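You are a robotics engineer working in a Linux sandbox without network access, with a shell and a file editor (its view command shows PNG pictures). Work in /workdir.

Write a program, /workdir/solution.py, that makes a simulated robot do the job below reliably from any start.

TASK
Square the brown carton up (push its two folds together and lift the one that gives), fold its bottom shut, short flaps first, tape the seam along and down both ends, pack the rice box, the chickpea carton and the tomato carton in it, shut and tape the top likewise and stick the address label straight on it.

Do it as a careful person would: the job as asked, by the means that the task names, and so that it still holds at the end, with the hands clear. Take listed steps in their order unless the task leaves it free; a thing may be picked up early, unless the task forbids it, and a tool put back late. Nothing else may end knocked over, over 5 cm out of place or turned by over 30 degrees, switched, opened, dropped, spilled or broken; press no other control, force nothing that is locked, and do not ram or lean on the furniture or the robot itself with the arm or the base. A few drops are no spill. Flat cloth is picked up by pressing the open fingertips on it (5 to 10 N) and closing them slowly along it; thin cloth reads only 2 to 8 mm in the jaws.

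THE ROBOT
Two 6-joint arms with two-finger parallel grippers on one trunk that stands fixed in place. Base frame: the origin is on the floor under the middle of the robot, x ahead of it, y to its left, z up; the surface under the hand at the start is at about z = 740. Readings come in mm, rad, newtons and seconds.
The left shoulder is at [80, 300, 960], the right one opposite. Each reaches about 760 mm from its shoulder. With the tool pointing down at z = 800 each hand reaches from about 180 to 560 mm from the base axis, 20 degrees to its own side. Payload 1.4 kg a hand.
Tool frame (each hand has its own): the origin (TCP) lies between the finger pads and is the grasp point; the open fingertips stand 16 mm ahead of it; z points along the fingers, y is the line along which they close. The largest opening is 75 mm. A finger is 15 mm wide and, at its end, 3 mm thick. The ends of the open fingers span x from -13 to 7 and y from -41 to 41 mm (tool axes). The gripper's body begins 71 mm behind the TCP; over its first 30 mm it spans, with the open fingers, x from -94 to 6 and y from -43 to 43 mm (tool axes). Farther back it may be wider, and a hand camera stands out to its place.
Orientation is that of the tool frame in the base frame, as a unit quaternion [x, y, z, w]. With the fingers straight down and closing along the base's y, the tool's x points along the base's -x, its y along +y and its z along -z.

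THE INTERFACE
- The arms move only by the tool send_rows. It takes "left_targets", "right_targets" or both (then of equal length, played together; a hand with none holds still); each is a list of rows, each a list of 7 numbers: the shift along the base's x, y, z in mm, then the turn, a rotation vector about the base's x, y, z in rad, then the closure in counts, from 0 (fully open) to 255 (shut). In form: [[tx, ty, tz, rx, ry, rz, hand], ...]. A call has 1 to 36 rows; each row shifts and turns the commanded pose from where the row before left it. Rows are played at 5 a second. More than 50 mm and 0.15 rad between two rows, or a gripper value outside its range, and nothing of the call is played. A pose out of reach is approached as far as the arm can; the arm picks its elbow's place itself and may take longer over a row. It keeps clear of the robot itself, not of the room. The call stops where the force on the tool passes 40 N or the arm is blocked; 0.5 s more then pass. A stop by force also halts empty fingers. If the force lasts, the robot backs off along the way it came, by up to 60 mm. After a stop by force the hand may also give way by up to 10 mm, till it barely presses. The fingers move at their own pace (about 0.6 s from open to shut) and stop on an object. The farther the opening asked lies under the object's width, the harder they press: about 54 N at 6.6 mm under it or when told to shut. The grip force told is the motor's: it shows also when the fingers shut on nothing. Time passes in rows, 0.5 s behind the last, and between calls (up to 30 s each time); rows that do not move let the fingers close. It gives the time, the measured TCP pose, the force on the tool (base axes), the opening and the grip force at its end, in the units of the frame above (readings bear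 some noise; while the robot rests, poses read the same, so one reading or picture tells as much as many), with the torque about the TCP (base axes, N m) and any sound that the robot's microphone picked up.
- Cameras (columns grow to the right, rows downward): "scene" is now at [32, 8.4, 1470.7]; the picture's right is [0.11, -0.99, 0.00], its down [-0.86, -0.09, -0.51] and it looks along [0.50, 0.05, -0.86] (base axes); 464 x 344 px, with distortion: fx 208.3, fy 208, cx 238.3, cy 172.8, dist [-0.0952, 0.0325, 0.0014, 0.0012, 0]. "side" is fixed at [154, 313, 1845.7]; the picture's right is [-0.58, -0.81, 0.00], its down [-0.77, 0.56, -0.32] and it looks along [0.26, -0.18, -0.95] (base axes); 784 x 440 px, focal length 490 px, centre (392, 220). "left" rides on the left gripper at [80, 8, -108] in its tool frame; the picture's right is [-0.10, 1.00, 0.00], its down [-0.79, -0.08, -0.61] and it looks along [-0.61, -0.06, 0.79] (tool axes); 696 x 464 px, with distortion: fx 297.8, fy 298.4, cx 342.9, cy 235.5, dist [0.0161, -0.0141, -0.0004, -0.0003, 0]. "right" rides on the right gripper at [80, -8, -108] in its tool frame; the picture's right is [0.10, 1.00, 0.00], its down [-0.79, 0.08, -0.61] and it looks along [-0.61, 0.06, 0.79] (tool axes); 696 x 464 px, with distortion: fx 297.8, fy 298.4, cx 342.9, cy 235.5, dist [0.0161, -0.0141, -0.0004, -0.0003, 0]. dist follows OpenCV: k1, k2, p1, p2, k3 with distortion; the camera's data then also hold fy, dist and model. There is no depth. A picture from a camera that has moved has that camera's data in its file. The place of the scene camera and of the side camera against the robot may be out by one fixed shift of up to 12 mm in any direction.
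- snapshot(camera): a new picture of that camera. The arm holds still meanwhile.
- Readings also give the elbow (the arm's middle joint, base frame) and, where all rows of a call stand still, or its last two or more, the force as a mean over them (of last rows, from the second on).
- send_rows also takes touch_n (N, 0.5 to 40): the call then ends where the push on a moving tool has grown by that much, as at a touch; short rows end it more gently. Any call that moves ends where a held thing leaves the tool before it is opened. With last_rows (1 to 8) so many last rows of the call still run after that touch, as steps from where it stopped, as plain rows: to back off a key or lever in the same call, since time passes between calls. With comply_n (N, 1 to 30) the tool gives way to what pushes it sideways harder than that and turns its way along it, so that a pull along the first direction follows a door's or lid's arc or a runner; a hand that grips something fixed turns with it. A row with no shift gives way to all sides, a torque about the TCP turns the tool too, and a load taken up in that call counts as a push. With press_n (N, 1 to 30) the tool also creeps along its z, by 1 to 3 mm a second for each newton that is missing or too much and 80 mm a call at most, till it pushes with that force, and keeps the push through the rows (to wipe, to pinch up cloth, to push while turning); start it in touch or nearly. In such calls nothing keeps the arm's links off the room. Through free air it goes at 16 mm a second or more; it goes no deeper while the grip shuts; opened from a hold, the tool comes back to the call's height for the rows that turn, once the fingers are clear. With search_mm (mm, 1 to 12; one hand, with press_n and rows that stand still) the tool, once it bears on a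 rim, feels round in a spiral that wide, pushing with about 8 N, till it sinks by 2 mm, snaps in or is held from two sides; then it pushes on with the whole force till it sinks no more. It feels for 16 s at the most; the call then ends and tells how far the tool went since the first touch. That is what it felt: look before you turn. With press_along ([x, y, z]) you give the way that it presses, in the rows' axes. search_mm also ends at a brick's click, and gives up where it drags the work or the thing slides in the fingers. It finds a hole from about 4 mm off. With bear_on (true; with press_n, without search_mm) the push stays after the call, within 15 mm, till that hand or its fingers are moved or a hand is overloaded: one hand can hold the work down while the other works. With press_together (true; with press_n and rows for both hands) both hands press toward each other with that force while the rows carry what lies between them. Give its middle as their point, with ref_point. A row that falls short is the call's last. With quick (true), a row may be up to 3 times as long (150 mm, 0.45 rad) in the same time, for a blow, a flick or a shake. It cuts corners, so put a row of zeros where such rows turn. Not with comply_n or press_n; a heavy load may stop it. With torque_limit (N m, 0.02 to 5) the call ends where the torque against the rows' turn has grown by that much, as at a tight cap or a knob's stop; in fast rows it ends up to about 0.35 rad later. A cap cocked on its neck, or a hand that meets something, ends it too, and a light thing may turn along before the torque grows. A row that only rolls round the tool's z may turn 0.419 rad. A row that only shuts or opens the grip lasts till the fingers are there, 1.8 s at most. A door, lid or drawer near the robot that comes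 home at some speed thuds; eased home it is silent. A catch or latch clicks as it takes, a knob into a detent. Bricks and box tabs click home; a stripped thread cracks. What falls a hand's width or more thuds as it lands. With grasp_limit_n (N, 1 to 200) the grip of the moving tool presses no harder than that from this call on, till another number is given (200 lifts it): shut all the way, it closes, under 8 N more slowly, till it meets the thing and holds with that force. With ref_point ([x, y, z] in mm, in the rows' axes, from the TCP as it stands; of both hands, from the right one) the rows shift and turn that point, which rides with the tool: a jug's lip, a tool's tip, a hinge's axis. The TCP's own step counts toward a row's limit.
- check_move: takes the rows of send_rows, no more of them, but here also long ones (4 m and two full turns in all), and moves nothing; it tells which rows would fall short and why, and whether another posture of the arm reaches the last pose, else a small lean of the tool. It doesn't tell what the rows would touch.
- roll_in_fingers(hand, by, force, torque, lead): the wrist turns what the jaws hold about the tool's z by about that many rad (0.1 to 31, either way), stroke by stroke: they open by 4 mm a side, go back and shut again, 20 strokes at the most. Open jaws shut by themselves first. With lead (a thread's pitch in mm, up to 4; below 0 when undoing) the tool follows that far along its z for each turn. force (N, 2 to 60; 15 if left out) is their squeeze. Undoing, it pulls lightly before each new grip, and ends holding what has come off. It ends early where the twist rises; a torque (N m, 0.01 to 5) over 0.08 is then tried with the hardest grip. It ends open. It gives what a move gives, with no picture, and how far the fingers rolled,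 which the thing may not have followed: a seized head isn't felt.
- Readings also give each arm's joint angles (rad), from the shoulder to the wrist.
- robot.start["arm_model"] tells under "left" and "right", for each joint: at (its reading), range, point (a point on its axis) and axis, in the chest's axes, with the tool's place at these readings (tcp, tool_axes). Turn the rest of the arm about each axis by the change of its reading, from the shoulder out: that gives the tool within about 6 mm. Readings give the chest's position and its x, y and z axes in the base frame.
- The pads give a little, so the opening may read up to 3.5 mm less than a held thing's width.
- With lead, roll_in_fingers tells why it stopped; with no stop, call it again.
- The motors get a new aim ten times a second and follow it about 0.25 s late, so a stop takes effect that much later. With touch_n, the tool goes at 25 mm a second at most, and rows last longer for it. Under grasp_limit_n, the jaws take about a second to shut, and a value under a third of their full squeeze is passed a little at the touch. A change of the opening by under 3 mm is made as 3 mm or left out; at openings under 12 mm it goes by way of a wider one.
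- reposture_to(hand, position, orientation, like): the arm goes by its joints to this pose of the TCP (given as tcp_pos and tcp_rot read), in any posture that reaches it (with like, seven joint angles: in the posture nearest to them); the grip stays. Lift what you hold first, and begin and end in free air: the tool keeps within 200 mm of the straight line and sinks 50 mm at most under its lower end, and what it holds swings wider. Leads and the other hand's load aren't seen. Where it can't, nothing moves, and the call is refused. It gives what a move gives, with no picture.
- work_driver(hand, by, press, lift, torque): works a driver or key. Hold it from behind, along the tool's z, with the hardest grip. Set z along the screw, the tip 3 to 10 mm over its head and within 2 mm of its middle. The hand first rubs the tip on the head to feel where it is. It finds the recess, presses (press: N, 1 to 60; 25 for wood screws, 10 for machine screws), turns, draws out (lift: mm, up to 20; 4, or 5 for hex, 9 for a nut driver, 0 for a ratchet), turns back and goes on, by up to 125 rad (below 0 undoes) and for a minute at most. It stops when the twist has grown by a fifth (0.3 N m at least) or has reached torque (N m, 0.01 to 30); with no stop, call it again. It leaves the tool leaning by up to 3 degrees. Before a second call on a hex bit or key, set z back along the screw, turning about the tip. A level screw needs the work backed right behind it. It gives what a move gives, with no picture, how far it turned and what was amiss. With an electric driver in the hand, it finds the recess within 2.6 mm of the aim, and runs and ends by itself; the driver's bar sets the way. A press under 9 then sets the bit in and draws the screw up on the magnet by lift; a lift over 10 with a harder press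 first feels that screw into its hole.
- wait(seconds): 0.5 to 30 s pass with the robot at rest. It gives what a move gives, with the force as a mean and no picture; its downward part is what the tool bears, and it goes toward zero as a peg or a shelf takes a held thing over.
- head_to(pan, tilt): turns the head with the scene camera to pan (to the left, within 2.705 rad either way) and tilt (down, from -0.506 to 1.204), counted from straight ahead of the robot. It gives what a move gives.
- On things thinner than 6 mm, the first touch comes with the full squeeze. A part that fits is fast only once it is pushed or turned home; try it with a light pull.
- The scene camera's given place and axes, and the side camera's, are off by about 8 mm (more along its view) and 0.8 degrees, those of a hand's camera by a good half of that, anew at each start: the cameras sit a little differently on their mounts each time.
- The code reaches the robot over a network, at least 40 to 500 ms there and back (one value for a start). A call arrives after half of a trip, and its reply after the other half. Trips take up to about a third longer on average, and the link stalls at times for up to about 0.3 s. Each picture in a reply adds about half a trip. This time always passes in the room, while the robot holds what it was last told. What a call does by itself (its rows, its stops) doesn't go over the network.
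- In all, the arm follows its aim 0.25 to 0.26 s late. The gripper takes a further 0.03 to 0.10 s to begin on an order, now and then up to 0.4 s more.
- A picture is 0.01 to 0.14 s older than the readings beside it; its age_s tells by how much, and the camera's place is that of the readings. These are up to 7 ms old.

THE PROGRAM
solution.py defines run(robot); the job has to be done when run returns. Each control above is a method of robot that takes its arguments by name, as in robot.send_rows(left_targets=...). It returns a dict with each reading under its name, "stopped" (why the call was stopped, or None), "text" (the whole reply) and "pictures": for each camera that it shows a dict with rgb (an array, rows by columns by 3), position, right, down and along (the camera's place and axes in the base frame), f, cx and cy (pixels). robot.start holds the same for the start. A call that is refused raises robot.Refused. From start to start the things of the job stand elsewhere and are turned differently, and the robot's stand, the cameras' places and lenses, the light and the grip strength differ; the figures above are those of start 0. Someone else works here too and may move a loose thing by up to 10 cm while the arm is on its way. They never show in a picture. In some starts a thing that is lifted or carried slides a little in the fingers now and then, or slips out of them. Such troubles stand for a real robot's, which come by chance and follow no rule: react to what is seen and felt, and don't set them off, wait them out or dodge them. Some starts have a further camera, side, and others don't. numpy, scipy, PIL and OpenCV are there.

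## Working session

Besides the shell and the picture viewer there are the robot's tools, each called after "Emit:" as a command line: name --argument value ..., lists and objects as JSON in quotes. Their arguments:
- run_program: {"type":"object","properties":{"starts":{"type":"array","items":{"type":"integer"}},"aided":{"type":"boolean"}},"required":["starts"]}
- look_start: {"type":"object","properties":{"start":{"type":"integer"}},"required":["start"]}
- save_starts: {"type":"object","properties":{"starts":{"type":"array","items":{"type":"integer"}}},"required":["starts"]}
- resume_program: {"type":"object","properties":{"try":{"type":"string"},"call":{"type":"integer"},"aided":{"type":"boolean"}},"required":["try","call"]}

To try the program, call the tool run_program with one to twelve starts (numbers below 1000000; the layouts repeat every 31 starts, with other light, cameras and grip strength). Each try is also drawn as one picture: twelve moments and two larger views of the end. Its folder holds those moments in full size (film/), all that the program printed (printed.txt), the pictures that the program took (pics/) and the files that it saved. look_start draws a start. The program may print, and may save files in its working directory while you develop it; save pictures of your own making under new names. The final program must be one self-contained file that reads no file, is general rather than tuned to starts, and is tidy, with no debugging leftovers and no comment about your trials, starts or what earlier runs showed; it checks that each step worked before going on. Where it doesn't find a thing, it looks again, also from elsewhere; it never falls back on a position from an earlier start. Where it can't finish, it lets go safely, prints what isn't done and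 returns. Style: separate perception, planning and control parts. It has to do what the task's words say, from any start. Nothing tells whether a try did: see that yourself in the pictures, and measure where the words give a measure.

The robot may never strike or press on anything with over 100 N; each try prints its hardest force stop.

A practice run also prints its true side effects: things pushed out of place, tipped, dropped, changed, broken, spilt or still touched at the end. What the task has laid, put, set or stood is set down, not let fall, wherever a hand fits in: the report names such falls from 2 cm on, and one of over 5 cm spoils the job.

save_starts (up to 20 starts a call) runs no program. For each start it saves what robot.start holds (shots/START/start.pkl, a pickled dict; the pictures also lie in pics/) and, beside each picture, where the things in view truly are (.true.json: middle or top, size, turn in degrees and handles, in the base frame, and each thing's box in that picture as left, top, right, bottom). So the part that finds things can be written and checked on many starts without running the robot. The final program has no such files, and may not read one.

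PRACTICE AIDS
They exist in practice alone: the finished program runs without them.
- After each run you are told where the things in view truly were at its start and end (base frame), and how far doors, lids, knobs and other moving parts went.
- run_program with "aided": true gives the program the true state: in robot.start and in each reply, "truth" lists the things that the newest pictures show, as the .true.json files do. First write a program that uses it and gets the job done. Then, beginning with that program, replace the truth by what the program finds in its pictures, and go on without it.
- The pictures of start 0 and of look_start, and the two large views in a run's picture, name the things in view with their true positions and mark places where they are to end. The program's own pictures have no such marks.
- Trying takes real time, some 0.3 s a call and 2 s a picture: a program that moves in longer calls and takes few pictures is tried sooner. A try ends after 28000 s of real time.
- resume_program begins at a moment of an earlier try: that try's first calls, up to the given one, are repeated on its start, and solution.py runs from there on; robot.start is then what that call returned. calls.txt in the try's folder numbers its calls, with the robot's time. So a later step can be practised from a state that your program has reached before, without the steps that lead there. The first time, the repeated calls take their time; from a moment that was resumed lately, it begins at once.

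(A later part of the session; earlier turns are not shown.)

```bash
cd /workdir; cat src/12_things.py src/20_control.py
```

```text
# ---------------------------------------------------------------- planning: the things of the job

RICE, CHICKPEA, TOMATO, GUN, FEEDER = "rice box", "chickpea carton", "tomato carton", "tape gun", "label feeder"
ITEMS = {RICE: (135, 56, 40), CHICKPEA: (125, 56, 42), TOMATO: (95, 54, 38)}
HAND_FOR = {RICE: "left", CHICKPEA: "left", TOMATO: "right", GUN: "right"}

# The gun's frame, as it lies: x to its nose, z up, the origin in the middle of its outline.
GUN_PARTS = [Box((-89, -17, 0), (128, 26, 36)), Box((36, 7.5, 0), (104, 104, 58)), Box((112, -30, 0), (82, 62, 58))]
GUN_HEIGHT, GUN_WEIGHT, GUN_MASS_CENTRE = 29.0, 4.4, vec(20, 0, 0)
ROLLER, ROLLER_RADIUS = vec(141.5, -50.5, 0), 12.0

# The feeder in the frame of the label that lies on it: y away from the label's free end.
LABEL = (76.0, 114.0)
FEEDER_HEIGHT = 75.0
FEEDER_PARTS = [Box((0, 26, -37.5), (120, 118, 75)), Box((0, 0, 0), LABEL + (3,))]


class Carton:
    """The carton's measures and where it is. Its frame: x along the seams, y from its top to its bottom."""
    LENGTH, WIDTH, BOARD, FLAP = 240.0, 170.0, 3.5, 85.0
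    SHORT_HINGE, LONG_HINGE, END = 47.0, 50.5, 123.5

    def __init__(self, xy, psi, tip=0.0, flat=False, shut=0, spread=0.0, folded=False):
        """psi: heading of its x. tip: 0 on its side, 90 bottom up, 270 upright. shut: how many of its ends are taped.
        spread: how far the upper short flaps lean outward. folded: the upper flaps are folded in but not yet taped."""
        self.psi, self.tip, self.flat, self.shut, self.spread, self.folded = psi, tip, flat, shut, spread, folded
        self.left = turn(EZ, psi)[:, 0]
        self.ahead = np.cross(self.left, EZ)
        self.axes = turn(EZ, psi) @ turn(EX, tip)
        flaps = [self.BOARD / 2 if shut > k else 60.0 if folded and shut == k else self.FLAP for k in (0, 1)]
        bottom, top = self.LONG_HINGE + vec(*flaps)
        if flat:
            self.local = Box((-self.WIDTH / 2, 0, 0), (self.LENGTH + self.WIDTH, bottom + top, 14))
        else:
            self.local = Box((0, (bottom - top) / 2, 0),
                             (self.LENGTH + 2 * self.BOARD, bottom + top, self.WIDTH + 2 * self.BOARD))
        self.centre = vec(xy[0], xy[1], TABLE - np.min(self.local.corners() @ self.axes[2]))
        self.pose = self.centre, self.axes
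        self.box = self.local.moved(self.pose)
        self.rim = self.centre[2] + self.LONG_HINGE + self.BOARD / 2  # the upper face when it stands shut

    def but(self, **changes):
        return Carton(**{**dict(xy=self.centre, psi=self.psi, tip=self.tip, flat=self.flat, shut=self.shut,
                                spread=self.spread, folded=self.folded), **changes})

    def distance(self, other):
        """How far a corner lies at most from that of the carton in another place."""
        return np.linalg.norm(self.box.corners() - other.box.corners(), axis=1).max()

    def point(self, left, ahead, height):
        """A point by its offsets from the carton's middle and its height in the base frame."""
        return self.centre * vec(1, 1, 0) + self.left * left + self.ahead * ahead + EZ * height

    def offsets(self, point):
        """How far a point lies to the left of the middle of the upper face, ahead of it and over it."""
        d = point - self.point(0, 0, self.rim)
        return vec(d @ self.left, d @ self.ahead, d[2])

    def parts(self):
        return [self.box] + [self.short_flap(side, -self.spread) for side in (1, -1) if self.spread]

    def body(self):
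        """All of the standing carton that is below its upper flaps."""
        height = self.rim - TABLE
        return Box(self.point(0, 0, TABLE + height / 2), 2 * self.local.half * vec(1, 0, 0) + vec(0, self.WIDTH + 7, height), self.psi)

    def on_long_flap(self, away, angle, along, out):
        """A point of the upper far (away = 1) or near (away = -1) long flap when that is folded in by the angle."""
        up = EZ * np.cos(np.radians(angle)) - self.ahead * away * np.sin(np.radians(angle))
        return self.point(along, away * self.WIDTH / 2, self.rim - self.BOARD / 2) + up * out

    def on_short_flap(self, side, angle, across, out):
        """A point of the upper left (side = 1) or right (side = -1) short flap when that is folded in by the angle."""
        up = EZ * np.cos(np.radians(angle)) - self.left * side * np.sin(np.radians(angle))
        return self.point(side * self.LENGTH / 2, across, self.rim - 1.5 * self.BOARD) + up * out

    def short_flap(self, side, angle):
        return Box(self.on_short_flap(side, angle, 0, self.FLAP / 2), (self.BOARD, self.WIDTH, self.FLAP),
                   turn(self.ahead, side * angle) @ turn(EZ, self.psi))

    def shell(self):
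        """The walls and the flaps of the open carton."""
        height = 2 * self.LONG_HINGE
        return [part for k in (1, -1) for part in (
            Box(self.point(0, k * (self.WIDTH + self.BOARD) / 2, self.centre[2] + self.FLAP / 2),
                (self.LENGTH, self.BOARD, height + self.FLAP), self.psi),
            Box(self.point(k * (self.LENGTH + self.BOARD) / 2, 0, self.centre[2]), (self.BOARD, self.WIDTH, height), self.psi),
            self.short_flap(k, -self.spread))]

    def long_flap(self, away, angle):
        return Box(self.on_long_flap(away, angle, 0, self.FLAP / 2), (self.LENGTH, self.BOARD, self.FLAP),
                   turn(self.left, -away * angle) @ turn(EZ, self.psi))


class Room:
    """Where everything is believed to be."""
    FIXED = [Box((800, 0, TABLE - 100), (1200, 2400, 200)), Box((0, 0, 850), (320, 830, 84)),
             Box((0, 0, 1200), (70, 70, 700)), Box((60, 300, 930), (110, 110, 130)), Box((60, -300, 930), (110, 110, 130))]

    def __init__(self):
        self.poses = {}
        self.sizes = dict(ITEMS)  # length, width and height as each item lies
        self.carton = None
        self.edge = 250.0  # the table's front

    def imagined(self, carton, *without):
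        """The room as it would be with that carton and without the named things."""
        room = copy.copy(self)
        room.carton, room.poses = carton, {name: pose for name, pose in self.poses.items() if name not in without}
        return room

    @property
    def carton_in_way(self):
        return self.carton is not None and not self.carton.flat

    def parts(self, name):
        return {GUN: GUN_PARTS, FEEDER: FEEDER_PARTS}.get(name) or [Box((0, 0, 0), self.sizes[name])]

    def boxes(self, *without):
        """The obstacles but for the named ones."""
        found = [part.moved(pose) for name, pose in self.poses.items() if name not in without for part in self.parts(name)]
        if "carton" not in without:
            found += self.carton.parts() if self.carton else [Box((600, 0, TABLE), (800, 1600, 160))]
        back = Box((self.edge + 600, -50, TABLE + 200), (400, 560, 400))
        return found + [back] + self.FIXED[("table" in without):]

    def spheres(self, name, pose):
        return np.vstack([part.moved(pose).spheres() for part in self.parts(name)])


# ---------------------------------------------------------------- control

class Hands:
    """Plays paths on both arms. A waypoint is a pose, with a list of (force, tool point) if the tool is to push."""

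    def __init__(self, robot, room):
        self.robot, self.room = robot, room
        self.read = robot.start
        self.aim = {h: self.pose(h) for h in HANDS}
        self.goal = dict(self.aim)
        self.closure = {h: 0 for h in HANDS}
        self.weight = {h: [] for h in HANDS}
        self.held = {h: NOTHING for h in HANDS}

    def load(self, hand, spheres=NOTHING, weight=()):
        """Tells what a hand holds: its spheres and its (force, point) in the tool frame."""
        self.held[hand], self.weight[hand] = spheres, list(weight)

    def pose(self, hand):
        return (np.array(self.read[hand + "_tcp_pos"], float),
                Rot.from_quat(self.read[hand + "_tcp_rot"]).as_matrix())

    def tip(self, hand):
        return compose(self.pose(hand), (TIP, np.eye(3)))[0]

    def force(self, hand):
        return np.array(self.read[hand + "_ft_force"], float)

    def opening(self, hand):
        return float(self.read[hand + "_opening"])

    def heard(self):
        """The sounds of the last call."""
        return " ".join(line[6:] for line in self.read["text"].splitlines() if line.startswith("heard"))

    def set_opening(self, hand, mm):
        """The opening that the next rows of this hand ask for."""
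        self.closure[hand] = int(np.clip(round(255 * (1 - mm / 75.0)), 0, 255))

    def command(self, hand, waypoint):
        return ARM[hand].pushing(*waypoint[:2], self.weight[hand] + (waypoint[2] if len(waypoint) > 2 else []))

    def rows(self, paths, speed, spin):
        """Rows for each hand; the hands pass their waypoints together."""
        rows = {h: [] for h in paths}
        at = {h: self.aim[h] for h in paths}
        for k in range(max(len(p) for p in paths.values())):
            steps = {}
            for h, path in paths.items():
                p, R = self.command(h, path[min(k, len(path) - 1)])
                steps[h] = np.concatenate([p - at[h][0], rotvec(R @ at[h][1].T)])
                at[h] = p, R
            n = max(max(np.linalg.norm(s[:3]) / min(speed / 5, 48), np.linalg.norm(s[3:]) / min(spin / 5, 0.145))
                    for s in steps.values())
            n = max(1, int(np.ceil(n - 1e-6)))
            for h, s in steps.items():
                rows[h] += [s / n] * n
        return rows

    def send(self, rows, **options):
        """One call of the robot. True if all rows were played."""
        self.read = self.robot.send_rows(**options, **{
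            h + "_targets": [[float(x) for x in row] + [self.closure[h]] for row in r] for h, r in rows.items()})
        ended = bool(self.read["stopped"]) or "out of reach" in self.read["text"]
        for h, r in rows.items():
            if ended or "press_n" in options:
                self.aim[h] = self.goal[h] = self.pose(h)
            else:
                for row in r:
                    self.aim[h] = self.aim[h][0] + row[:3], Rot.from_rotvec(row[3:]).as_matrix() @ self.aim[h][1]
        self.trace(rows)  # DEV
        for h in HANDS:
            if len(self.held[h]) and (self.opening(h) < 12 or "left the tool" in self.read["text"]):
                self.load(h)
                raise Dropped("the %s hand lost what it held" % h)
        return not ended

    def play(self, paths, speed=200.0, spin=0.7, rest=0, **options):
        """Moves the hands through their waypoints. True if they went all the way."""
        rows = {h: r + [np.zeros(6)] * rest for h, r in self.rows(paths, speed, spin).items()}
        self.goal.update({h: path[-1][:2] for h, path in paths.items()})
        return all(self.send({h: r[first:first + 36] for h, r in rows.items()}, **options)
                   for first in range(0, len(next(iter(rows.values()))), 36))

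    def carry(self, poses, force):
        """Both hands press on what is between them and take it through these poses, one to a row."""
        rows = [np.concatenate([b[0] - a[0], rotvec(b[1] @ a[1].T)]) for a, b in zip(poses, poses[1:])]
        middle = poses[0][0] - self.pose("right")[0]
        return self.send({h: rows for h in HANDS}, press_n=force, press_together=True, ref_point=middle.tolist())

    def go(self, hand, *waypoints, **options):
        return self.play({hand: list(waypoints)}, **options)

    def shift(self, hand, d, **options):
        return self.go(hand, (self.goal[hand][0] + d, self.goal[hand][1]), **options)

    def grip(self, hand, mm, rest=3, **options):
        """Opens or shuts the fingers where they are; gives the opening."""
        self.set_opening(hand, mm)
        self.send({hand: [np.zeros(6)] * (rest + 1)}, **options)
        return self.opening(hand)

    def settle(self, *hands):
        """In free air: lets the next rows make up what the tool lies off its goal."""
        for h in hands:
            self.aim[h] = self.command(h, self.pose(h))

    def trim(self, hand, normal):
        """In touch: lets the next rows make up what the tool lies off its goal, but for the way along the normal."""
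        (p, R), (aim_p, aim_R), (goal_p, goal_R) = self.pose(hand), self.aim[hand], self.goal[hand]
        off = p - goal_p
        self.aim[hand] = aim_p + off - normal * (off @ normal), R @ goal_R.T @ aim_R

    def spheres(self, hand):
        return spheres_at(hand, [self.pose(hand)], self.opening(hand), self.held[hand])[0]

    def move(self, hand, pose, *without):
        """Takes a hand to a pose on a path that is clear of the room, but for the named things."""
        other = HANDS[hand == "left"]
        opening = max(self.opening(hand), 75 * (1 - self.closure[hand] / 255))
        for _ in range(2):
            q = route(hand, ARM[hand].joints(self.pose(hand)), ARM[hand].joints(pose), opening, self.held[hand],
                      self.room.boxes(*without), self.spheres(other))
            if q is None:
                raise Failure("no free way for the %s hand" % hand)
            through = self.play({hand: thinned(list(zip(*ARM[hand].place(q[:-1]))) + [pose])}, speed=240.0)
            self.settle(hand)
            if through or np.linalg.norm(self.pose(hand)[0] - pose[0]) < 12:
                self.goal[hand] = pose
                return
        raise Failure("the %s hand was held up on its way" % hand)

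    def picture(self, camera):
        reply = self.robot.snapshot(camera=camera)
        self.seen(camera, reply)  # DEV
        return reply["pictures"][camera]


def thinned(poses):
    """Leaves out poses that are less than a row apart."""
    kept = [poses[0]]
    for pose, after in zip(poses[1:], poses[2:]):
        if np.linalg.norm(after[0] - kept[-1][0]) > 46 or np.linalg.norm(rotvec(after[1] @ kept[-1][1].T)) > 0.135:
            kept.append(pose)
    return kept + poses[1:][-1:]
```

```bash
cd /workdir; sed -n 1,290p src/15_plans.py
```

```text
# ---------------------------------------------------------------- planning: grasps, places and paths

def fitness(hand, poses, opening, boxes, held=NOTHING):
    """1 for poses well within reach and clear of the boxes, 0 or less for those that are not."""
    margin = reach(hand, poses) / 0.2
    if margin <= 0:
        return margin
    return min(1.0, margin, clearance(spheres_at(hand, poses, opening, held), boxes) / 25)


class Plan:
    """fit: the lowest score among the choices made; the plan can be played if that is above zero.
    A plan for the carton has paths for both hands, which begin in free air with the fingers at its opening."""
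    fit, opening = 1.0, 0.0

    def choose(self, candidates, score):
        top, choice = max(((score(c), c) for c in candidates), key=lambda pair: pair[0])
        self.fit = min(self.fit, top)
        return choice

    def checked(self):
        print('    plan', type(self).__name__, round(self.fit, 2))  # DEV
        if self.fit <= 0:
            raise Failure("no way found for " + type(self).__name__.lower())
        return self


def fittest(plans, enough=0.7):
    """The first plan that fits well, or else the best."""
    tried = []
    for plan in plans:
        if plan.fit >= enough:
            return plan
        tried.append(plan)
    return max(tried, key=lambda plan: plan.fit)


def between(start, goal, k):
    """The carton on its way from one rest to another."""
    return start.but(xy=start.centre + (goal.centre - start.centre) * k, psi=start.psi + (goal.psi - start.psi) * k,
                     tip=start.tip + (goal.tip - start.tip) * k)


def leaning(hand, point, lean):
    """A tool orientation that points down, leaning away from the arm's shoulder."""
    return turn(EZ, heading(point - ARM[hand].base)) @ turn(EY, -lean) @ frame(-EZ, EY)


def along_seam(hand, carton, tilt, lean):
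    """A tool that comes from its own end of the carton, tilted from upright, with the camera outward."""
    outward = carton.left * SIDE[hand]
    return turn(carton.left, -lean) @ frame_zx(-EZ - outward * np.tan(np.radians(tilt)), outward)


def pressed(pose, force):
    """A waypoint at which the fingertips push down."""
    return pose[0], pose[1], [(-EZ * force, TIP)]


# ---- things in one hand

def grasp_from_above(point, lean, yaw=0):
    """A tool pose in a lying thing's frame that closes across the thing's y; with no yaw the camera is towards -x."""
    return np.array(point, float), turn(EZ, yaw) @ turn(EY, -lean) @ frame(-EZ, EY)


TAPING_GRASP = grasp_from_above((-45, -17, -5), 0, 180)


def grasps_of(room, name):
    if name == GUN:
        return [grasp_from_above((-80, -17, -3), lean) for lean in (10, 20, 30)]
    return [grasp_from_above((0, 0, room.sizes[name][2] / 2 - 8), lean, yaw) for lean in (5, 15, 25, 35) for yaw in (0, 180)]


def grasp_fitness(room, name, pose, grasp):
    tool = compose(pose, grasp)
    others = room.boxes(name, "table") if room.carton_in_way else room.boxes(name, "table", "carton")
    return fitness(HAND_FOR[name], [tool, raised(tool, 60)], 75, others)


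class Taking(Plan):
    def __init__(self, room, name, grasp):
        self.grasp, self.fit = grasp, grasp_fitness(room, name, room.poses[name], grasp)


class Moving(Plan):
    """A grasp that serves both where a thing is and where it is to go."""

    def __init__(self, room, name, place):
        self.place = place
        self.grasp = self.choose(grasps_of(room, name), lambda g: min(
            grasp_fitness(room, name, pose, g) for pose in (room.poses[name], place)))


def working_grasps(room, name):
    """The grasps by which a thing can do its part."""
    if name == GUN:
        return [TAPING_GRASP]
    upright = room.imagined(Carton((450, 0), 90, tip=270, shut=1, spread=40.0))
    return [option[1] for option in Packing.options(upright, name) if option[0] > 0.65]


def parking(room, name, keep_clear, for_now=False):
    """The move to the nearest place that is clear of some spheres and where a working grasp is easy, or for now any."""
    now, hand, working = room.poses[name], HAND_FOR[name], working_grasps(room, name)
    others = room.boxes(name, "table")
    taking = max(grasp_fitness(room, name, now, grasp) for grasp in grasps_of(room, name))
    places = [(vec(x, SIDE[hand] * y, now[0][2]), turn(EZ, yaw)) for x in range(280, 660, 20) for y in range(240, 740, 20)
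              for yaw in range(-180, 180, 15)]
    places.sort(key=lambda p: np.linalg.norm(p[0] - now[0]) + 30 * np.linalg.norm(p[1] - now[1]))
    for least, wanted in [(0.7, working), (0.3, working)] + [(0.3, grasps_of(room, name))] * for_now:
        for place in places:
            parts = [part.moved(place) for part in room.parts(name)]
            if parts[len(parts) // 2].corners()[:, 0].min() < room.edge + 10:
                continue
            grasps = [g for g in wanted if reach(hand, [compose(place, g)]) > 0.2 * least]
            if not grasps or clearance(keep_clear, parts) < 25 or clearance(room.spheres(name, place), others) < 35:
                continue
            if any(grasp_fitness(room, name, place, g) > least for g in grasps):
                plan = Moving(room, name, place)
                if plan.fit > min(least, taking) / 2:
                    return plan
    raise Failure("no free place for the " + name)


# ---- opening the carton

class Dragging(Plan):
    """Two fingertips pressed on the flat carton slide it over the table."""

    def __init__(self, room, goal):
        way = [between(room.carton, goal, k) for k in np.linspace(0, 1, 6)]
        boxes, self.paths = room.boxes("table", "carton"), {}
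        for hand, spots in (("left", (70, 95, 40)), ("right", (-240, -265, -200))):
            def path(choice):
                points = [c.point(choice[0], -choice[1], TABLE + 12) for c in way]
                poses = [tool_at(leaning(hand, p, choice[2]), p) for p in points]
                return [raised(poses[0], 50)] + poses + [raised(poses[-1], 60)]

            self.paths[hand] = path(self.choose(itertools.product(spots, (0, 20, 35), (5, 12, 20)),
                                                lambda c: fitness(hand, path(c), 0, boxes) - c[2] / 200))


class Squaring(Plan):
    """Fingertip paths that raise the flat carton: the left tip at the fold that stays down, the right at the other."""
    OUTSIDE, BEYOND = 28.0, 133.0

    def __init__(self, room):
        self.carton = room.carton
        boxes = room.boxes(GUN, "table", "carton", *ITEMS)

        def score(hand, **choice):
            vars(self).update(choice)
            return fitness(hand, self.sweep(hand), 0, boxes)

        self.lean = self.choose((15, 20, 8), lambda c: score("left", lean=c))
        self.swing = self.choose(range(0, 60, 5), lambda c: score("right", swing=c))
        self.paths = {hand: self.sweep(hand) for hand in HANDS}

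    def tool(self, hand, tilt):
        c = self.carton
        R = turn(c.ahead, -SIDE[hand] * tilt)
        R = R @ turn(c.left, -self.lean) if hand == "left" else turn(EZ, -self.swing) @ R
        return R @ frame(-EZ, c.left)

    def spoke(self, angle):
        """The direction of the end walls when the carton is open by that angle."""
        return EZ * np.sin(np.radians(angle)) - self.carton.left * np.cos(np.radians(angle))

    def fold(self, hand, angle):
        c = self.carton
        low = c.point(c.LENGTH / 2, 0, TABLE)
        return low if hand == "left" else low - c.left * c.LENGTH + self.spoke(angle) * c.WIDTH + EZ * c.BOARD

    def at(self, hand, angle):
        tilts = (36, 36, 45, 45) if hand == "left" else (45, 55, 55, 45)
        return tool_at(self.tool(hand, np.interp(angle, (0, 30, 90, 120), tilts)), self.fold(hand, angle))

    def outside(self, hand):
        """Where a fingertip comes down to the table."""
        point = self.fold(hand, 0) + self.carton.left * SIDE[hand] * self.OUTSIDE
        return tool_at(self.at(hand, 0)[1], vec(point[0], point[1], TABLE))

    def squeezing(self, hand, drift, angle, force):
        """A waypoint at which the fingertips push the folds together. drift: where the fold was felt, less where it was seen."""
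        line = unit(self.fold("left", angle) - self.fold("right", angle))
        p, R = self.at(hand, angle)
        if hand == "left":
            return p + drift, R, [(-line * vec(1, 1, 0) * force - EZ * 1.5, TIP)]
        return p + drift - EZ * min(angle, 6), R, [(line * force, TIP)]

    def bending(self, drift, angle, force, back=0.0):
        """A waypoint at which the right fingertips alone bend the walls past square, so that they stay square."""
        p, R = self.at("right", angle)
        return p + drift + self.spoke(angle) * back, R, [(-(self.spoke(angle) + EZ) / 2 * force, TIP)]

    def sweep(self, hand):
        return [raised(self.outside(hand), 60), self.outside(hand)] + \
               [self.at(hand, a) for a in (0, 30, 60, 90) + (() if hand == "left" else (self.BEYOND,))]


# ---- the carton between both hands

class Clamping(Plan):
    """A way of holding the carton between both hands by its end walls, and the poses of the line between them."""
    OUTSIDE, LIFT = 26.0, 14.0

    @property
    def paths(self):
        return {hand: [self.at(hand, self.ends[0], gap) for gap in (self.OUTSIDE + 12, 8)] for hand in HANDS}

    def at(self, hand, pose, outside=0.0):
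        return compose(pose, tool_at(self.tools[hand], EX * SIDE[hand] * (Carton.END + outside)))

    def sweep(self, hand):
        return [self.at(hand, pose) for pose in self.way[::3]] + [self.at(hand, end, self.OUTSIDE) for end in self.ends]

    def follow(self, start, goal, spot, steps):
        """The way of a spot of the carton's frame."""
        cartons = [between(start, goal, k) for k in np.linspace(0, 1, steps)]
        poses = [(c.centre + c.axes @ spot, turn(EZ, c.psi) @ turn(EX, c.tip - start.tip)) for c in cartons]
        self.ends, self.way = (poses[0], poses[-1]), [raised(pose, self.LIFT) for pose in poses]

    def tumble(self, start, goal, spot, steps):
        """The way of a spot from which the carton swings a quarter turn; it comes down rolling over its lowest edge."""
        corners = start.local.corners() * vec(0, 1, 1)
        edge = corners[np.argmin(corners @ between(start, goal, 0.5).axes[2])]
        first, last = (c.centre + c.axes @ edge for c in (start, goal))
        shares, poses = np.linspace(0, 1, steps), []
        for k in shares:
            c = between(start, goal, k)
            poses.append((first + (last - first) * min(1, 2 * k) + c.axes @ (spot - edge),
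                          turn(EZ, c.psi) @ turn(EX, min(110 * k, 75))))
        self.ends = poses[0], poses[-1]
        self.way = [raised(pose, np.interp(k, (0, 0.35, 0.6, 1), (14, 24, 6, 4))) for k, pose in zip(shares, poses)]


class Standing(Clamping):
    """Open fingers keep the carton square while they stand it bottom up."""
    opening, force, SPLAY = 60.0, 10.0, 14.0

    def __init__(self, room, goal):
        start, boxes, self.tools = room.carton, room.boxes("carton", GUN, *ITEMS), {}
        self.goal = goal

        def score(choice):
            back = turn(EX, choice[0]) @ EZ
            self.follow(start, goal, EZ * choice[1], 19)
            for h in HANDS:
                self.tools[h] = frame_zx(-SIDE[h] * EX + back * np.tan(np.radians(self.SPLAY)), -back)
            return min(fitness(h, self.sweep(h), self.opening, boxes) for h in HANDS) - choice[1] / 400

        score(self.choose(itertools.product(range(85, 125, 5), (0, 20, 40)), score))


class Carrying(Clamping):
    """Closed fingertips carry the braced carton. They hold it where it hangs the way it is to be set down."""
    SPOTS = {(90, 180): (-8, -62), (180, 270): (-36, 0), (90, 90): (10, 0), (180, 180): (-13, -30), (270, 270): (-10, 0)}

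    def __init__(self, room, goal):
        start, boxes, self.tools = room.carton, room.boxes("carton"), {}
        self.goal, self.force = goal, 10.0 if start.tip == 270 and (start.folded or start.shut == 2) else 6.0
        spot = vec(0, *self.SPOTS[start.tip, goal.tip])
        if start.tip == goal.tip:
            self.follow(start, goal, spot, 10)
        else:
            self.tumble(start, goal, spot, 22)
        for hand in HANDS:
            def score(lean):
                self.tools[hand] = turn(EX, -lean) @ frame(-EZ - EX * SIDE[hand] * np.tan(np.radians(50)), EX)
                return fitness(hand, self.sweep(hand), 0, boxes) - abs(lean - 30) / 1000

            score(self.choose(range(0, 110, 10), score))


class Workplace(Plan):
    """A place where the flat carton can be squared and stood up, and the spheres that have to be free for that."""
    PLACES = [((x, y), psi) for y, psi in ((0, 90), (25, 95), (55, 100), (-20, 90)) for x in (472, 455, 440, 420, 400, 380)]
    ZONE = Box((480, -70, TABLE + 22), (300, 540, 44)).spheres()  # stays free for the squared carton

    def __init__(self, room, xy, psi):
        self.flat = Carton(xy, psi, flat=True)
        side, standing = self.flat.but(flat=False), self.flat.but(flat=False, tip=90)
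        plans = Squaring(room.imagined(self.flat)), Standing(room.imagined(side), standing)
        lane = np.vstack([between(room.carton, self.flat, k).box.spheres() for k in (0, 0.5, 1)])
        feeder = [part.moved(room.poses[FEEDER]) for part in FEEDER_PARTS]
        self.fit = min(plans[0].fit, plans[1].fit, Creasing(room.imagined(standing), (-22, 90, 174)).fit,
```

```bash
cd /workdir; sed -n 290,522p src/15_plans.py
```

```text
        self.fit = min(plans[0].fit, plans[1].fit, Creasing(room.imagined(standing), (-22, 90, 174)).fit,
                       clearance(lane, feeder) / 15 + 0.5, (xy[0] - room.edge - 70) / 20)
        sweeps = {hand: spheres_at(hand, plans[0].sweep(hand) + plans[1].sweep(hand), 30).reshape(-1, 4) for hand in HANDS}
        self.keep_clear = np.vstack([self.ZONE, lane, *sweeps.values()])


class Turning(Plan):
    """Where the carton stands bottom up, lies on its side and stands upright when it is turned over in two quarters."""
    PLACES = [(x, y) for y in (0, -30, -60, -90) for x in (500, 480, 460, 440, 520, 540)]

    def __init__(self, room, xy):
        x, y = xy
        self.first = room.carton.but(xy=(max(x - 45, room.edge + 80), y), psi=90, tip=90)
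        self.side = self.first.but(xy=xy, tip=180)
        self.upright = self.first.but(xy=(x - 50, y), tip=270)
        self.fit = (x - room.edge - 140) / 20
        for start, goal in ((self.first, self.side), (self.side.but(xy=(x + 15, y)), self.upright), (room.carton, self.first)):
            if self.fit > 0:
                self.fit = min(self.fit, Carrying(room.imagined(start), goal).fit)


# ---- flaps

def short_flap_path(hand, carton, angles, across=0.0):
    """A closed fingertip takes a short flap through these angles."""
    return [tool_at(along_seam(hand, carton, np.interp(angle, (40, 100, 145, 175), (60, 40, 22, 4)), 10 - across / 5),
                    carton.on_short_flap(SIDE[hand], angle, across, 60)) for angle in angles]


class Creasing(Plan):
    """Closed fingertips fold both short flaps in, from the first angle to the last."""

    def __init__(self, room, angles, right_across=0.0):
        self.paths = {"left": short_flap_path("left", room.carton, angles),
                      "right": short_flap_path("right", room.carton, angles, right_across)}
        self.fit = min(fitness(hand, self.paths[hand], 0, room.boxes("carton")) for hand in HANDS)


class Spreading(Plan):
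    """Closed fingertips bend both short flaps outward."""

    def __init__(self, room):
        c, self.carton, self.paths = room.carton, room.carton, {}
        for hand in HANDS:
            R = turn(c.ahead, -SIDE[hand] * 12) @ turn(c.left, -18) @ frame(-EZ, c.left)
            poses = [tool_at(R, c.on_short_flap(SIDE[hand], angle, 0, 62)) for angle in np.linspace(30, -80, 8)]
            self.paths[hand] = [raised(poses[0], 55)] + poses
        self.fit = min(fitness(hand, self.paths[hand], 0, room.boxes("carton")) for hand in HANDS)


class Folding(Plan):
    """The right fingertips draw the far long flap shut while the left ones push the near one against them."""
    ANGLES = (-26, 0, 18, 34, 52, 70, 90)

    def __init__(self, room, along, holding=None):
        """holding: where the right hand holds a short flap down while the left one begins."""
        self.room, self.carton, self.along = room, room.carton, along
        self.holding = holding and spheres_at("right", [holding], 0)

        def together(pair):
            fit = min(pair[0][0], pair[1][0])
            return fit if fit <= 0 else min(fit, gap_between(pair[0][2], pair[1][2]).min() / 50)

        pair = self.choose(itertools.product(*(self.options(hand) for hand in HANDS)), together)
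        self.paths = {hand: option[1] for hand, option in zip(HANDS, pair)}

    def options(self, hand):
        choices = itertools.product((-20, 0, 20, 40), (35, 45, 55, 65), (-90, -45, 0, 45, 90))
        return sorted((self.option(hand, *choice) for choice in choices), key=lambda option: -option[0])[:16]

    def option(self, hand, swing, lean, roll):
        """Score, poses and spheres of a path: a lead-in, the flap's angles and a way off."""
        c, away = self.room.carton, -SIDE[hand]
        points = [c.on_long_flap(away, a, self.along, np.interp(a, (0, 90), (70, 58))) for a in self.ANGLES]
        R = turn(EZ, away * swing) @ leaning(hand, points[0], lean) @ turn(EZ, roll)
        points = [points[0] + (EZ * 36 if away > 0 else -c.ahead * 15)] + points + [points[-1] + EZ * 75]
        poses = [tool_at(R, p) for p in points]
        margin = reach(hand, poses) / 0.4
        if margin <= 0:
            return margin, poses, None
        s = spheres_at(hand, poses, 0)
        gaps = [clearance(s[:1], [c.long_flap(away, 0)]) * 2, clearance(s, self.room.boxes("carton")),
                clearance(s[:, 2 * len(FINGER):], [c.body()])]
        gaps += [clearance(s[k + 1], [c.long_flap(-away, a)]) + 8 for k, a in enumerate(self.ANGLES[:-2])]
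        if hand == "left" and self.holding is not None:
            gaps.append(gap_between(s[:6], self.holding).min() / 2)
        return min(1.0, margin, min(gaps) / 25), poses, s


# ---- packing

class Packing(Plan):
    """An item's way over a spread short flap and down to its place near the right end, where the left flap misses it."""
    PLACES = {RICE: (1, 0), CHICKPEA: (-1, 0), TOMATO: (0, 42)}  # the side of the carton, and the height of what lies below
    ALONG, ACROSS, TILT = -33.0, 42.0, 13.0

    def __init__(self, room, name):
        _, self.grasp, *self.choice = self.choose(
            self.options(room, name), lambda o: min(o[0], grasp_fitness(room, name, room.poses[name], o[1])))

    @classmethod
    def options(cls, room, name):
        """For each grasp: its score in the carton, the grasp, the same with the item's ends not told apart, and a pitch."""
        for lean, back in itertools.product((8, 14, 20, 26), (-15, 0, 12)):
            grasp = grasp_from_above((-back, 0, room.sizes[name][2] / 2 - 6), lean)
            fit, pitch = max((cls.inside(room, name, grasp, pitch) - pitch / 1000, pitch) for pitch in (0, 10, 20, 30))
            yield from ((fit, turned(grasp, yaw), grasp, pitch) for yaw in (0, 180))

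    @classmethod
    def way(cls, room, name, grasp, pitch):
        """The tool's poses; near a wall the item tilts so that the hand stays clear."""
        c, side, (away, floor) = room.carton, SIDE[HAND_FOR[name]], cls.PLACES[name]
        poses, over = [], 180 - floor
        for along, across, height, nose in ((side * 190, 0, over, pitch), (side * 50, 0, over - 15, pitch),
                                            (cls.ALONG, 0.5, 70, pitch / 2), (cls.ALONG, 1, 45, 0), (cls.ALONG, 1, 0, 0)):
            R = turn(c.left, -cls.TILT * across * away) @ turn(EZ, heading(-side * c.left)) @ turn(EY, -nose)
            low = np.min(room.parts(name)[0].corners() @ R[2])
            poses.append(compose((c.point(along, across * away * cls.ACROSS, TABLE + 2 * c.BOARD + floor + height - low), R), grasp))
        return poses

    @classmethod
    def inside(cls, room, name, grasp, pitch):
        hand, way = HAND_FOR[name], cls.way(room, name, grasp, pitch)
        spheres, shell = spheres_at(hand, way, 56), room.carton.shell()
        gaps = clearance(spheres[:3], shell), clearance(spheres[3:], shell[1:3] + shell[4:])
        return min(1.0, reach(hand, way) / 0.25, min(gaps) / 15)


def turned(pose, yaw):
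    return compose((np.zeros(3), turn(EZ, yaw)), pose)


# ---- tape and label

class Taping(Plan):
    """The gun's roller goes up the right wall, along the seam and down the left wall; the left hand steadies the carton."""
    WALL, TAIL, FIRST_NOSE = Carton.END + ROLLER_RADIUS, 55.0, -18.0
    DRIFT = 0.18  # how far the wrist lets the roller stray ahead, in mm for each degree of the nose
    PLACES = [((470, -70), 103), ((470, -90), 103), ((480, -70), 100), ((460, -90), 105), ((460, -110), 108)]
    ROLLER_IN_TOOL = compose(inverse(TAPING_GRASP), (ROLLER, np.eye(3)))[0]

    def __init__(self, room):
        self.room, self.carton = room, room.carton
        self.offset = vec(-4, 0, 10)  # where the readings put the roller less where it is: along, across, up
        self.gun = room.spheres(GUN, inverse(TAPING_GRASP))
        self.beside = (-self.WALL - 75, TABLE + ROLLER_RADIUS - self.carton.rim, self.FIRST_NOSE)
        self.level, self.hold = self.beyond_gun()
        self.stops = [(-40, 0), (25, 58), (70, (58 + self.level) / 2), (Carton.END - 14, self.level)]  # along, nose
        first = [self.at(-self.WALL - 20, height, self.FIRST_NOSE) for height in (-self.TAIL, 25)]
        top = [self.at(along, ROLLER_RADIUS, nose) for along, nose in self.stops]
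        self.fit = min(self.fit, fitness("right", first + top, 24, room.boxes("carton", GUN), self.gun),
                       reach("right", [self.at(*self.beside)]) / 0.2,
                       reach("left", [self.on_seam(80, 56), self.on_seam(0, 40)]) / 0.2)

    def at(self, along, height, nose, press=(0, 0)):
        """A waypoint by the roller's place, the nose's angle from straight down, and the push to the left and down."""
        c = self.carton
        u = -EZ * np.cos(np.radians(nose)) - c.left * np.sin(np.radians(nose))
        R = np.column_stack([u, np.cross(-c.ahead, u), -c.ahead])
        gun = tool_at(R, c.point(*(vec(along, -self.DRIFT * nose, c.rim + height) + self.offset)), ROLLER)
        return compose(gun, TAPING_GRASP) + ([(c.left * press[0] - EZ * press[1], self.ROLLER_IN_TOOL)],)

    def roller(self, tool):
        """Where the roller is at a pose of the tool: along, across, up."""
        return self.carton.offsets(tool[0] + tool[1] @ self.ROLLER_IN_TOOL) - self.offset

    def on_seam(self, height, tilt):
        """The open left fingers, one on each long flap."""
        c = self.carton
        return tool_at(along_seam("left", c, tilt, 0), c.point(50, 0, c.rim + height))

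    def beyond_gun(self):
        """The nose's angle at the last corner, and the left fingertips on the far flap with the arm passing over the gun."""
        c, guns = self.carton, {}
        for level in (100, 94, 88, 82, 76):
            last = [self.at(Carton.END - 10, 25, level), self.at(self.WALL + 10, -10, level - 4),
                    self.at(self.WALL + 10, -self.TAIL, level - 16)]
            guns[level] = (spheres_at("right", last, 24, self.gun),
                           fitness("right", last, 24, self.room.boxes("carton", GUN), self.gun))

        def pose(along, swing, lean, roll):
            point = c.point(along, 55, c.rim)
            return tool_at(turn(EZ, swing) @ leaning("left", point, lean) @ turn(EZ, roll), point)

        def score(choice):
            (gun, fit), hold = guns[choice[0]], pose(*choice[1:])
            fit = min(fit, reach("left", [hold, raised(hold, 35)]) / 0.25)
            if fit <= 0:
                return fit
            s = spheres_at("left", [hold], 0)[0]
            return min(fit, clearance(s[2 * len(FINGER):], [c.body()]) / 20, (gap_between(s, gun).min() - 20) / 45)

        choice = self.choose(itertools.product(guns, (-40, -10, 20), (-20, 0), (25, 32, 39, 46), (45, 90)), score)
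        return choice[0], pose(*choice[1:])


class Labelling(Plan):
    """The left hand pinches the label's free end and lays it on the near half of the top; the right one presses it down."""
    ACROSS, PITCH, DEPTH = -36.0, 30.0, 15.0

    def __init__(self, room):
        self.carton = room.carton
        self.aim_at(room.carton)

        def score(choice):
            self.pitch, self.roll = choice
            taking = [self.taking(room.poses[FEEDER], *at) for at in ((0, 0), (0, 70), (60, 30))]
            return min(fitness("left", taking, 30, room.boxes(FEEDER)),
                       fitness("left", [self.laying(5), self.laying(90)], 0, room.boxes("carton"))) - self.pitch / 300

        score(self.choose(itertools.product((10, 20, 30, 40), (1, -1)), score))

    def aim_at(self, carton):
        self.place = carton.point(0, self.ACROSS, carton.rim), turn(EZ, heading(-carton.ahead))

    def pinch(self, pitch):
        """The left tool in the label's frame."""
        return tool_at(turn(EX, -pitch) @ frame(EY, EZ * self.roll), EY * (self.DEPTH - LABEL[1] / 2))

    def taking(self, label, back=0.0, height=0.0):
        p, R = compose(label, self.pinch(self.pitch))
        return p - label[1][:, 1] * back + EZ * height, R

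    def laying(self, height, back=0.0):
        p, R = compose(self.place, self.pinch(self.PITCH))
        return p + EZ * height + self.carton.left * back, R

    def pressing(self, along, across):
        c = self.carton
        return tool_at(along_seam("right", c, 30, 10), c.point(along, self.ACROSS + across, c.rim))


REST = {h: (vec(230, SIDE[h] * 520, 990), turn(EZ, SIDE[h] * 50) @ frame(vec(0.3, 0, -1), EY)) for h in HANDS}
```

```bash
cd /workdir; sed -n 1,250p src/30_job.py
```

```text
# ---------------------------------------------------------------- control: the steps of the job

class Job:
    """Each step looks first at what is there, so that it can be tried again."""

    def __init__(self, robot):
        self.room = Room()
        self.hands = Hands(robot, self.room)
        self.eyes = Eyes(self.hands, self.room)
        self.holding = {}  # hand: the thing's name, the grasp and where the thing was taken
        self.gun_home = self.workplace = self.turning = None

    def steps(self):
        return [("find the things", self.survey),
                ("make room", self.make_room),
                ("square the carton", self.square),
                ("stand it bottom up", self.stand),
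                ("fold the short bottom flaps", self.fold_short),
                ("fold the long bottom flaps", self.fold_long),
                ("tape the bottom", self.tape),
                ("turn the carton over", self.turn_over),
                ("spread the short top flaps", self.spread),
                *[("pack the " + name, lambda name=name: self.pack(name)) for name in ITEMS],
                ("shut the top", self.shut_top),
                ("tape the top", self.tape),
                ("stick the label on", self.label),
                ("put the tape gun back", self.return_gun)]

    def persist(self, step, tries=3):
        for left in reversed(range(tries)):
            try:
                return step()
            except (Failure, self.hands.robot.Refused) as failure:
                print('!!!', repr(failure))  # DEV
                if not left:
                    raise
                self.let_go()

    def let_go(self):
        """Puts back what the hands hold, takes them away, and finds what fell from them."""
        for hand in HANDS:
            if len(self.hands.held[hand]):
                self.put(hand, self.holding[hand][2])
        self.rest(*HANDS)
        while self.holding:
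            name, _, self.room.poses[name] = self.holding.popitem()[1]
            self.eyes.find(name)

    def rest(self, *hands):
        for hand in hands:
            if np.linalg.norm(self.hands.pose(hand)[0] - REST[hand][0]) > 30:
                self.hands.settle(hand)
                self.hands.move(hand, REST[hand])

    def survey(self):
        self.rest(*HANDS)
        self.eyes.survey()
        self.gun_home = self.room.poses[GUN]

    # ---- things in one hand

    def pick(self, name, planner):
        """Takes a thing by the grasp of a plan, which is made anew if the thing is not where it was. Gives the plan."""
        H, room, hand = self.hands, self.room, HAND_FOR[name]
        H.set_opening(hand, 60 if name == GUN else 75)
        for _ in range(3):
            plan = planner().checked()
            H.move(hand, raised(compose(room.poses[name], plan.grasp), 75))
            seen = self.eyes.close_up(hand, name)
            if seen is not None:
                break
            self.rest(hand)
            self.eyes.find(name)
        else:
            raise Failure("the %s is not under the hand" % name)
        H.go(hand, raised(compose(seen, plan.grasp), 45), speed=120, rest=1)
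        H.settle(hand)
        tool = compose(self.eyes.close_up(hand, name) or seen, plan.grasp)
        reached = H.go(hand, raised(tool, 35), tool, speed=80, rest=1)
        if not reached or H.grip(hand, 0, rest=4, grasp_limit_n=200 if name == GUN else 20) < 15:
            H.grip(hand, 75)
            H.go(hand, raised(tool, 75))
            raise Failure("the %s is not in the fingers" % name)
        self.holding[hand] = name, plan.grasp, room.poses.pop(name)
        p, R = inverse(plan.grasp)
        H.load(hand, room.spheres(name, (p, R)), [(EZ * GUN_WEIGHT, p + R @ GUN_MASS_CENTRE) if name == GUN else (EZ * 2.5, p)])
        H.go(hand, raised(tool, 70), speed=120)
        return plan

    def set_down(self, hand, tool, opening):
        """Lowers what the hand holds till it rests, and opens. Gives how far over that tool pose it came to rest."""
        H = self.hands
        H.go(hand, raised(tool, 12), speed=120, rest=1)
        H.settle(hand)
        H.go(hand, raised(tool, -16), touch_n=4)
        height = H.pose(hand)[0][2] - tool[0][2]
        H.load(hand)
        H.set_opening(hand, opening)
        H.go(hand, H.pose(hand), rest=3)
        del self.holding[hand]
        return height

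    def put(self, hand, place):
        H, (name, grasp, _) = self.hands, self.holding[hand]
        tool = compose(place, grasp)
        H.move(hand, raised(tool, 65))
        self.set_down(hand, tool, 60 if name == GUN else 75)
        self.room.poses[name] = place
        H.go(hand, raised(tool, 75), speed=150)
        H.settle(hand)

    def relocate(self, name, planner):
        self.put(HAND_FOR[name], self.pick(name, planner).place)
        self.rest(HAND_FOR[name])
        self.eyes.find(name)

    def clear_away(self, name, keep_clear):
        room = self.room
        if clearance(keep_clear, [part.moved(room.poses[name]) for part in room.parts(name)]) < 12:
            self.relocate(name, lambda: parking(room, name, keep_clear, for_now=True))

    def make_room(self):
        room = self.room
        self.workplace = fittest((Workplace(room, *place) for place in Workplace.PLACES), 0.5).checked()
        print('   workplace', np.append(self.workplace.flat.centre[:2], self.workplace.flat.psi))  # DEV
        keep_clear = self.workplace.keep_clear
        self.clear_away(CHICKPEA, keep_clear)
        self.clear_away(RICE, keep_clear)
        try:
            for_gun = parking(room, GUN, keep_clear).place
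        except Failure:
            for_gun = parking(room.imagined(room.carton, TOMATO), GUN, keep_clear, for_now=True).place
        self.clear_away(TOMATO, np.vstack([keep_clear, room.spheres(GUN, for_gun) + vec(0, 0, 0, 20)]))
        self.clear_away(GUN, keep_clear)

    def ready(self, name):
        """Looks for a thing and, if it cannot be taken there as it is needed, lays it where it can."""
        room = self.room
        self.eyes.find(name)
        if max(grasp_fitness(room, name, room.poses[name], grasp) for grasp in working_grasps(room, name)) < 0.15:
            self.relocate(name, lambda: parking(room, name, Workplace.ZONE))

    def return_gun(self):
        room = self.room
        for shift in range(0, 200, 20):
            place = room.carton.but(xy=room.carton.centre + EY * shift, psi=90 if shift else room.carton.psi)
            if clearance(room.spheres(GUN, self.gun_home), place.parts()) > 35:
                break
        self.bring(place)
        self.rest(*HANDS)
        self.eyes.find(GUN)
        self.relocate(GUN, lambda: Moving(room, GUN, self.gun_home))

    # ---- the carton

    def approach(self, planner):
        """Takes the hands to where a plan for the carton begins; plans anew if the carton is not where it was."""
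        H = self.hands
        for _ in range(4):
            plan, before = planner().checked(), self.room.carton
            for hand in HANDS:
                H.set_opening(hand, plan.opening)
                H.move(hand, plan.paths[hand][0])
            if self.eyes.find_carton().distance(before) < 10:
                return plan
        raise Failure("the carton does not stay in its place")

    def touch_down(self, hand, pose):
        """Brings a fingertip down on what lies at that pose; gives how much higher its readings are there."""
        H = self.hands
        H.go(hand, raised(pose, 20), speed=120, rest=1)
        H.settle(hand)
        H.go(hand, raised(pose, -22), touch_n=4)
        return H.pose(hand)[0][2] - pose[0][2]

    def drag(self, goal):
        H = self.hands
        paths = self.approach(lambda: Dragging(self.room, goal)).paths
        level = {h: self.touch_down(h, paths[h][1]) for h in HANDS}
        print('   level', level)  # DEV
        H.play({h: [pressed(raised(pose, level[h]), 6) for pose in paths[h][1:-1]] for h in HANDS}, speed=60, rest=1)
        H.play({h: paths[h][-1:] for h in HANDS}, speed=120)
        H.settle(*HANDS)
        self.eyes.find_carton(goal)

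    def square(self):
        H, room = self.hands, self.room
        for _ in range(3):
            if self.eyes.find_carton().distance(self.workplace.flat) > 25:
                self.drag(self.workplace.flat)
            else:
                break
        plan = self.approach(lambda: Squaring(room))
        left = plan.carton.left
        H.set_opening("right", 5)
        self.touch_down("left", plan.outside("left"))
        level = self.touch_down("right", plan.outside("right"))
        H.go("right", raised(plan.outside("right"), level + 2.5))
        H.shift("right", left * (2 * plan.OUTSIDE + 30), touch_n=4)
        drift = {h: H.tip(h) - plan.fold(h, 0) for h in HANDS}
        print('   drift', drift, level, 'span', np.linalg.norm(H.tip('left') - H.tip('right')))  # DEV

        def squeeze(*steps, **options):
            H.play({h: [plan.squeezing(h, drift[h], *step) for step in steps] for h in HANDS}, **options)
            print('   span %.1f' % np.linalg.norm(H.tip("left") - H.tip("right")))  # DEV

        for step in ((3, 6), (8, 10), (13, 14), (18, 19)):
            squeeze(step, speed=40, rest=1)
        squeeze((20, 6), (30, 5), (45, 5), speed=70)
        squeeze((60, 4), (75, 4), (90, 4), speed=70)
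        H.go("right", plan.bending(drift["right"], 90, 7), speed=30)
        p, R = H.pose("left")
        H.go("left", (p + EZ * 8, R), (p + left * 40 + EZ * 60, R), speed=120)
        room.carton = plan.carton.but(flat=False)
        self.rest("left")
        H.go("right", *[plan.bending(drift["right"], *step) for step in ((100, 7), (110, 6), (120, 5), (plan.BEYOND, 4))],
             speed=60, rest=2)
        H.go("right", *[plan.bending(drift["right"], *step) for step in ((120, 4), (110, 4), (100, 3), (97, 0, 15))], speed=60)
        H.shift("right", EZ * 30 - left * 60, speed=100)
        H.settle("right")
        self.eyes.find_carton()

    def transfer(self, planner):
        """Clamps the carton between the hands and takes it to the plan's goal."""
        H, plan = self.hands, self.approach(planner)
        start, end = plan.ends
        H.play(plan.paths, speed=60)
        H.carry([start] * 8 + [raised(start, 7)] + plan.way + [raised(end, k) for k in (4, 0, -2, -4)], plan.force)
        H.play({h: [plan.at(h, raised(end, -4), 6), plan.at(h, end, plan.OUTSIDE + 12)] for h in HANDS}, speed=40)
        H.settle(*HANDS)
        self.eyes.find_carton(plan.goal)

    def bring(self, goal, within=22.0):
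        for _ in range(2):
            if self.room.carton.distance(goal) > within:
                self.transfer(lambda: Carrying(self.room, goal))

    def bring_for(self, planner, places, enough):
        """Leaves the carton where it is if a plan fits there, or else brings it to the first place where one does."""
        room = self.room
        cartons = [room.carton] + [room.carton.but(xy=xy, psi=psi) for xy, psi in places if xy[0] > room.edge + 65]
        self.bring(fittest((planner(room.imagined(carton)) for carton in cartons), enough).carton)

    def stand(self):
        self.transfer(lambda: Standing(self.room, self.workplace.flat.but(flat=False, tip=90)))

    def turn_over(self):
        room = self.room
```

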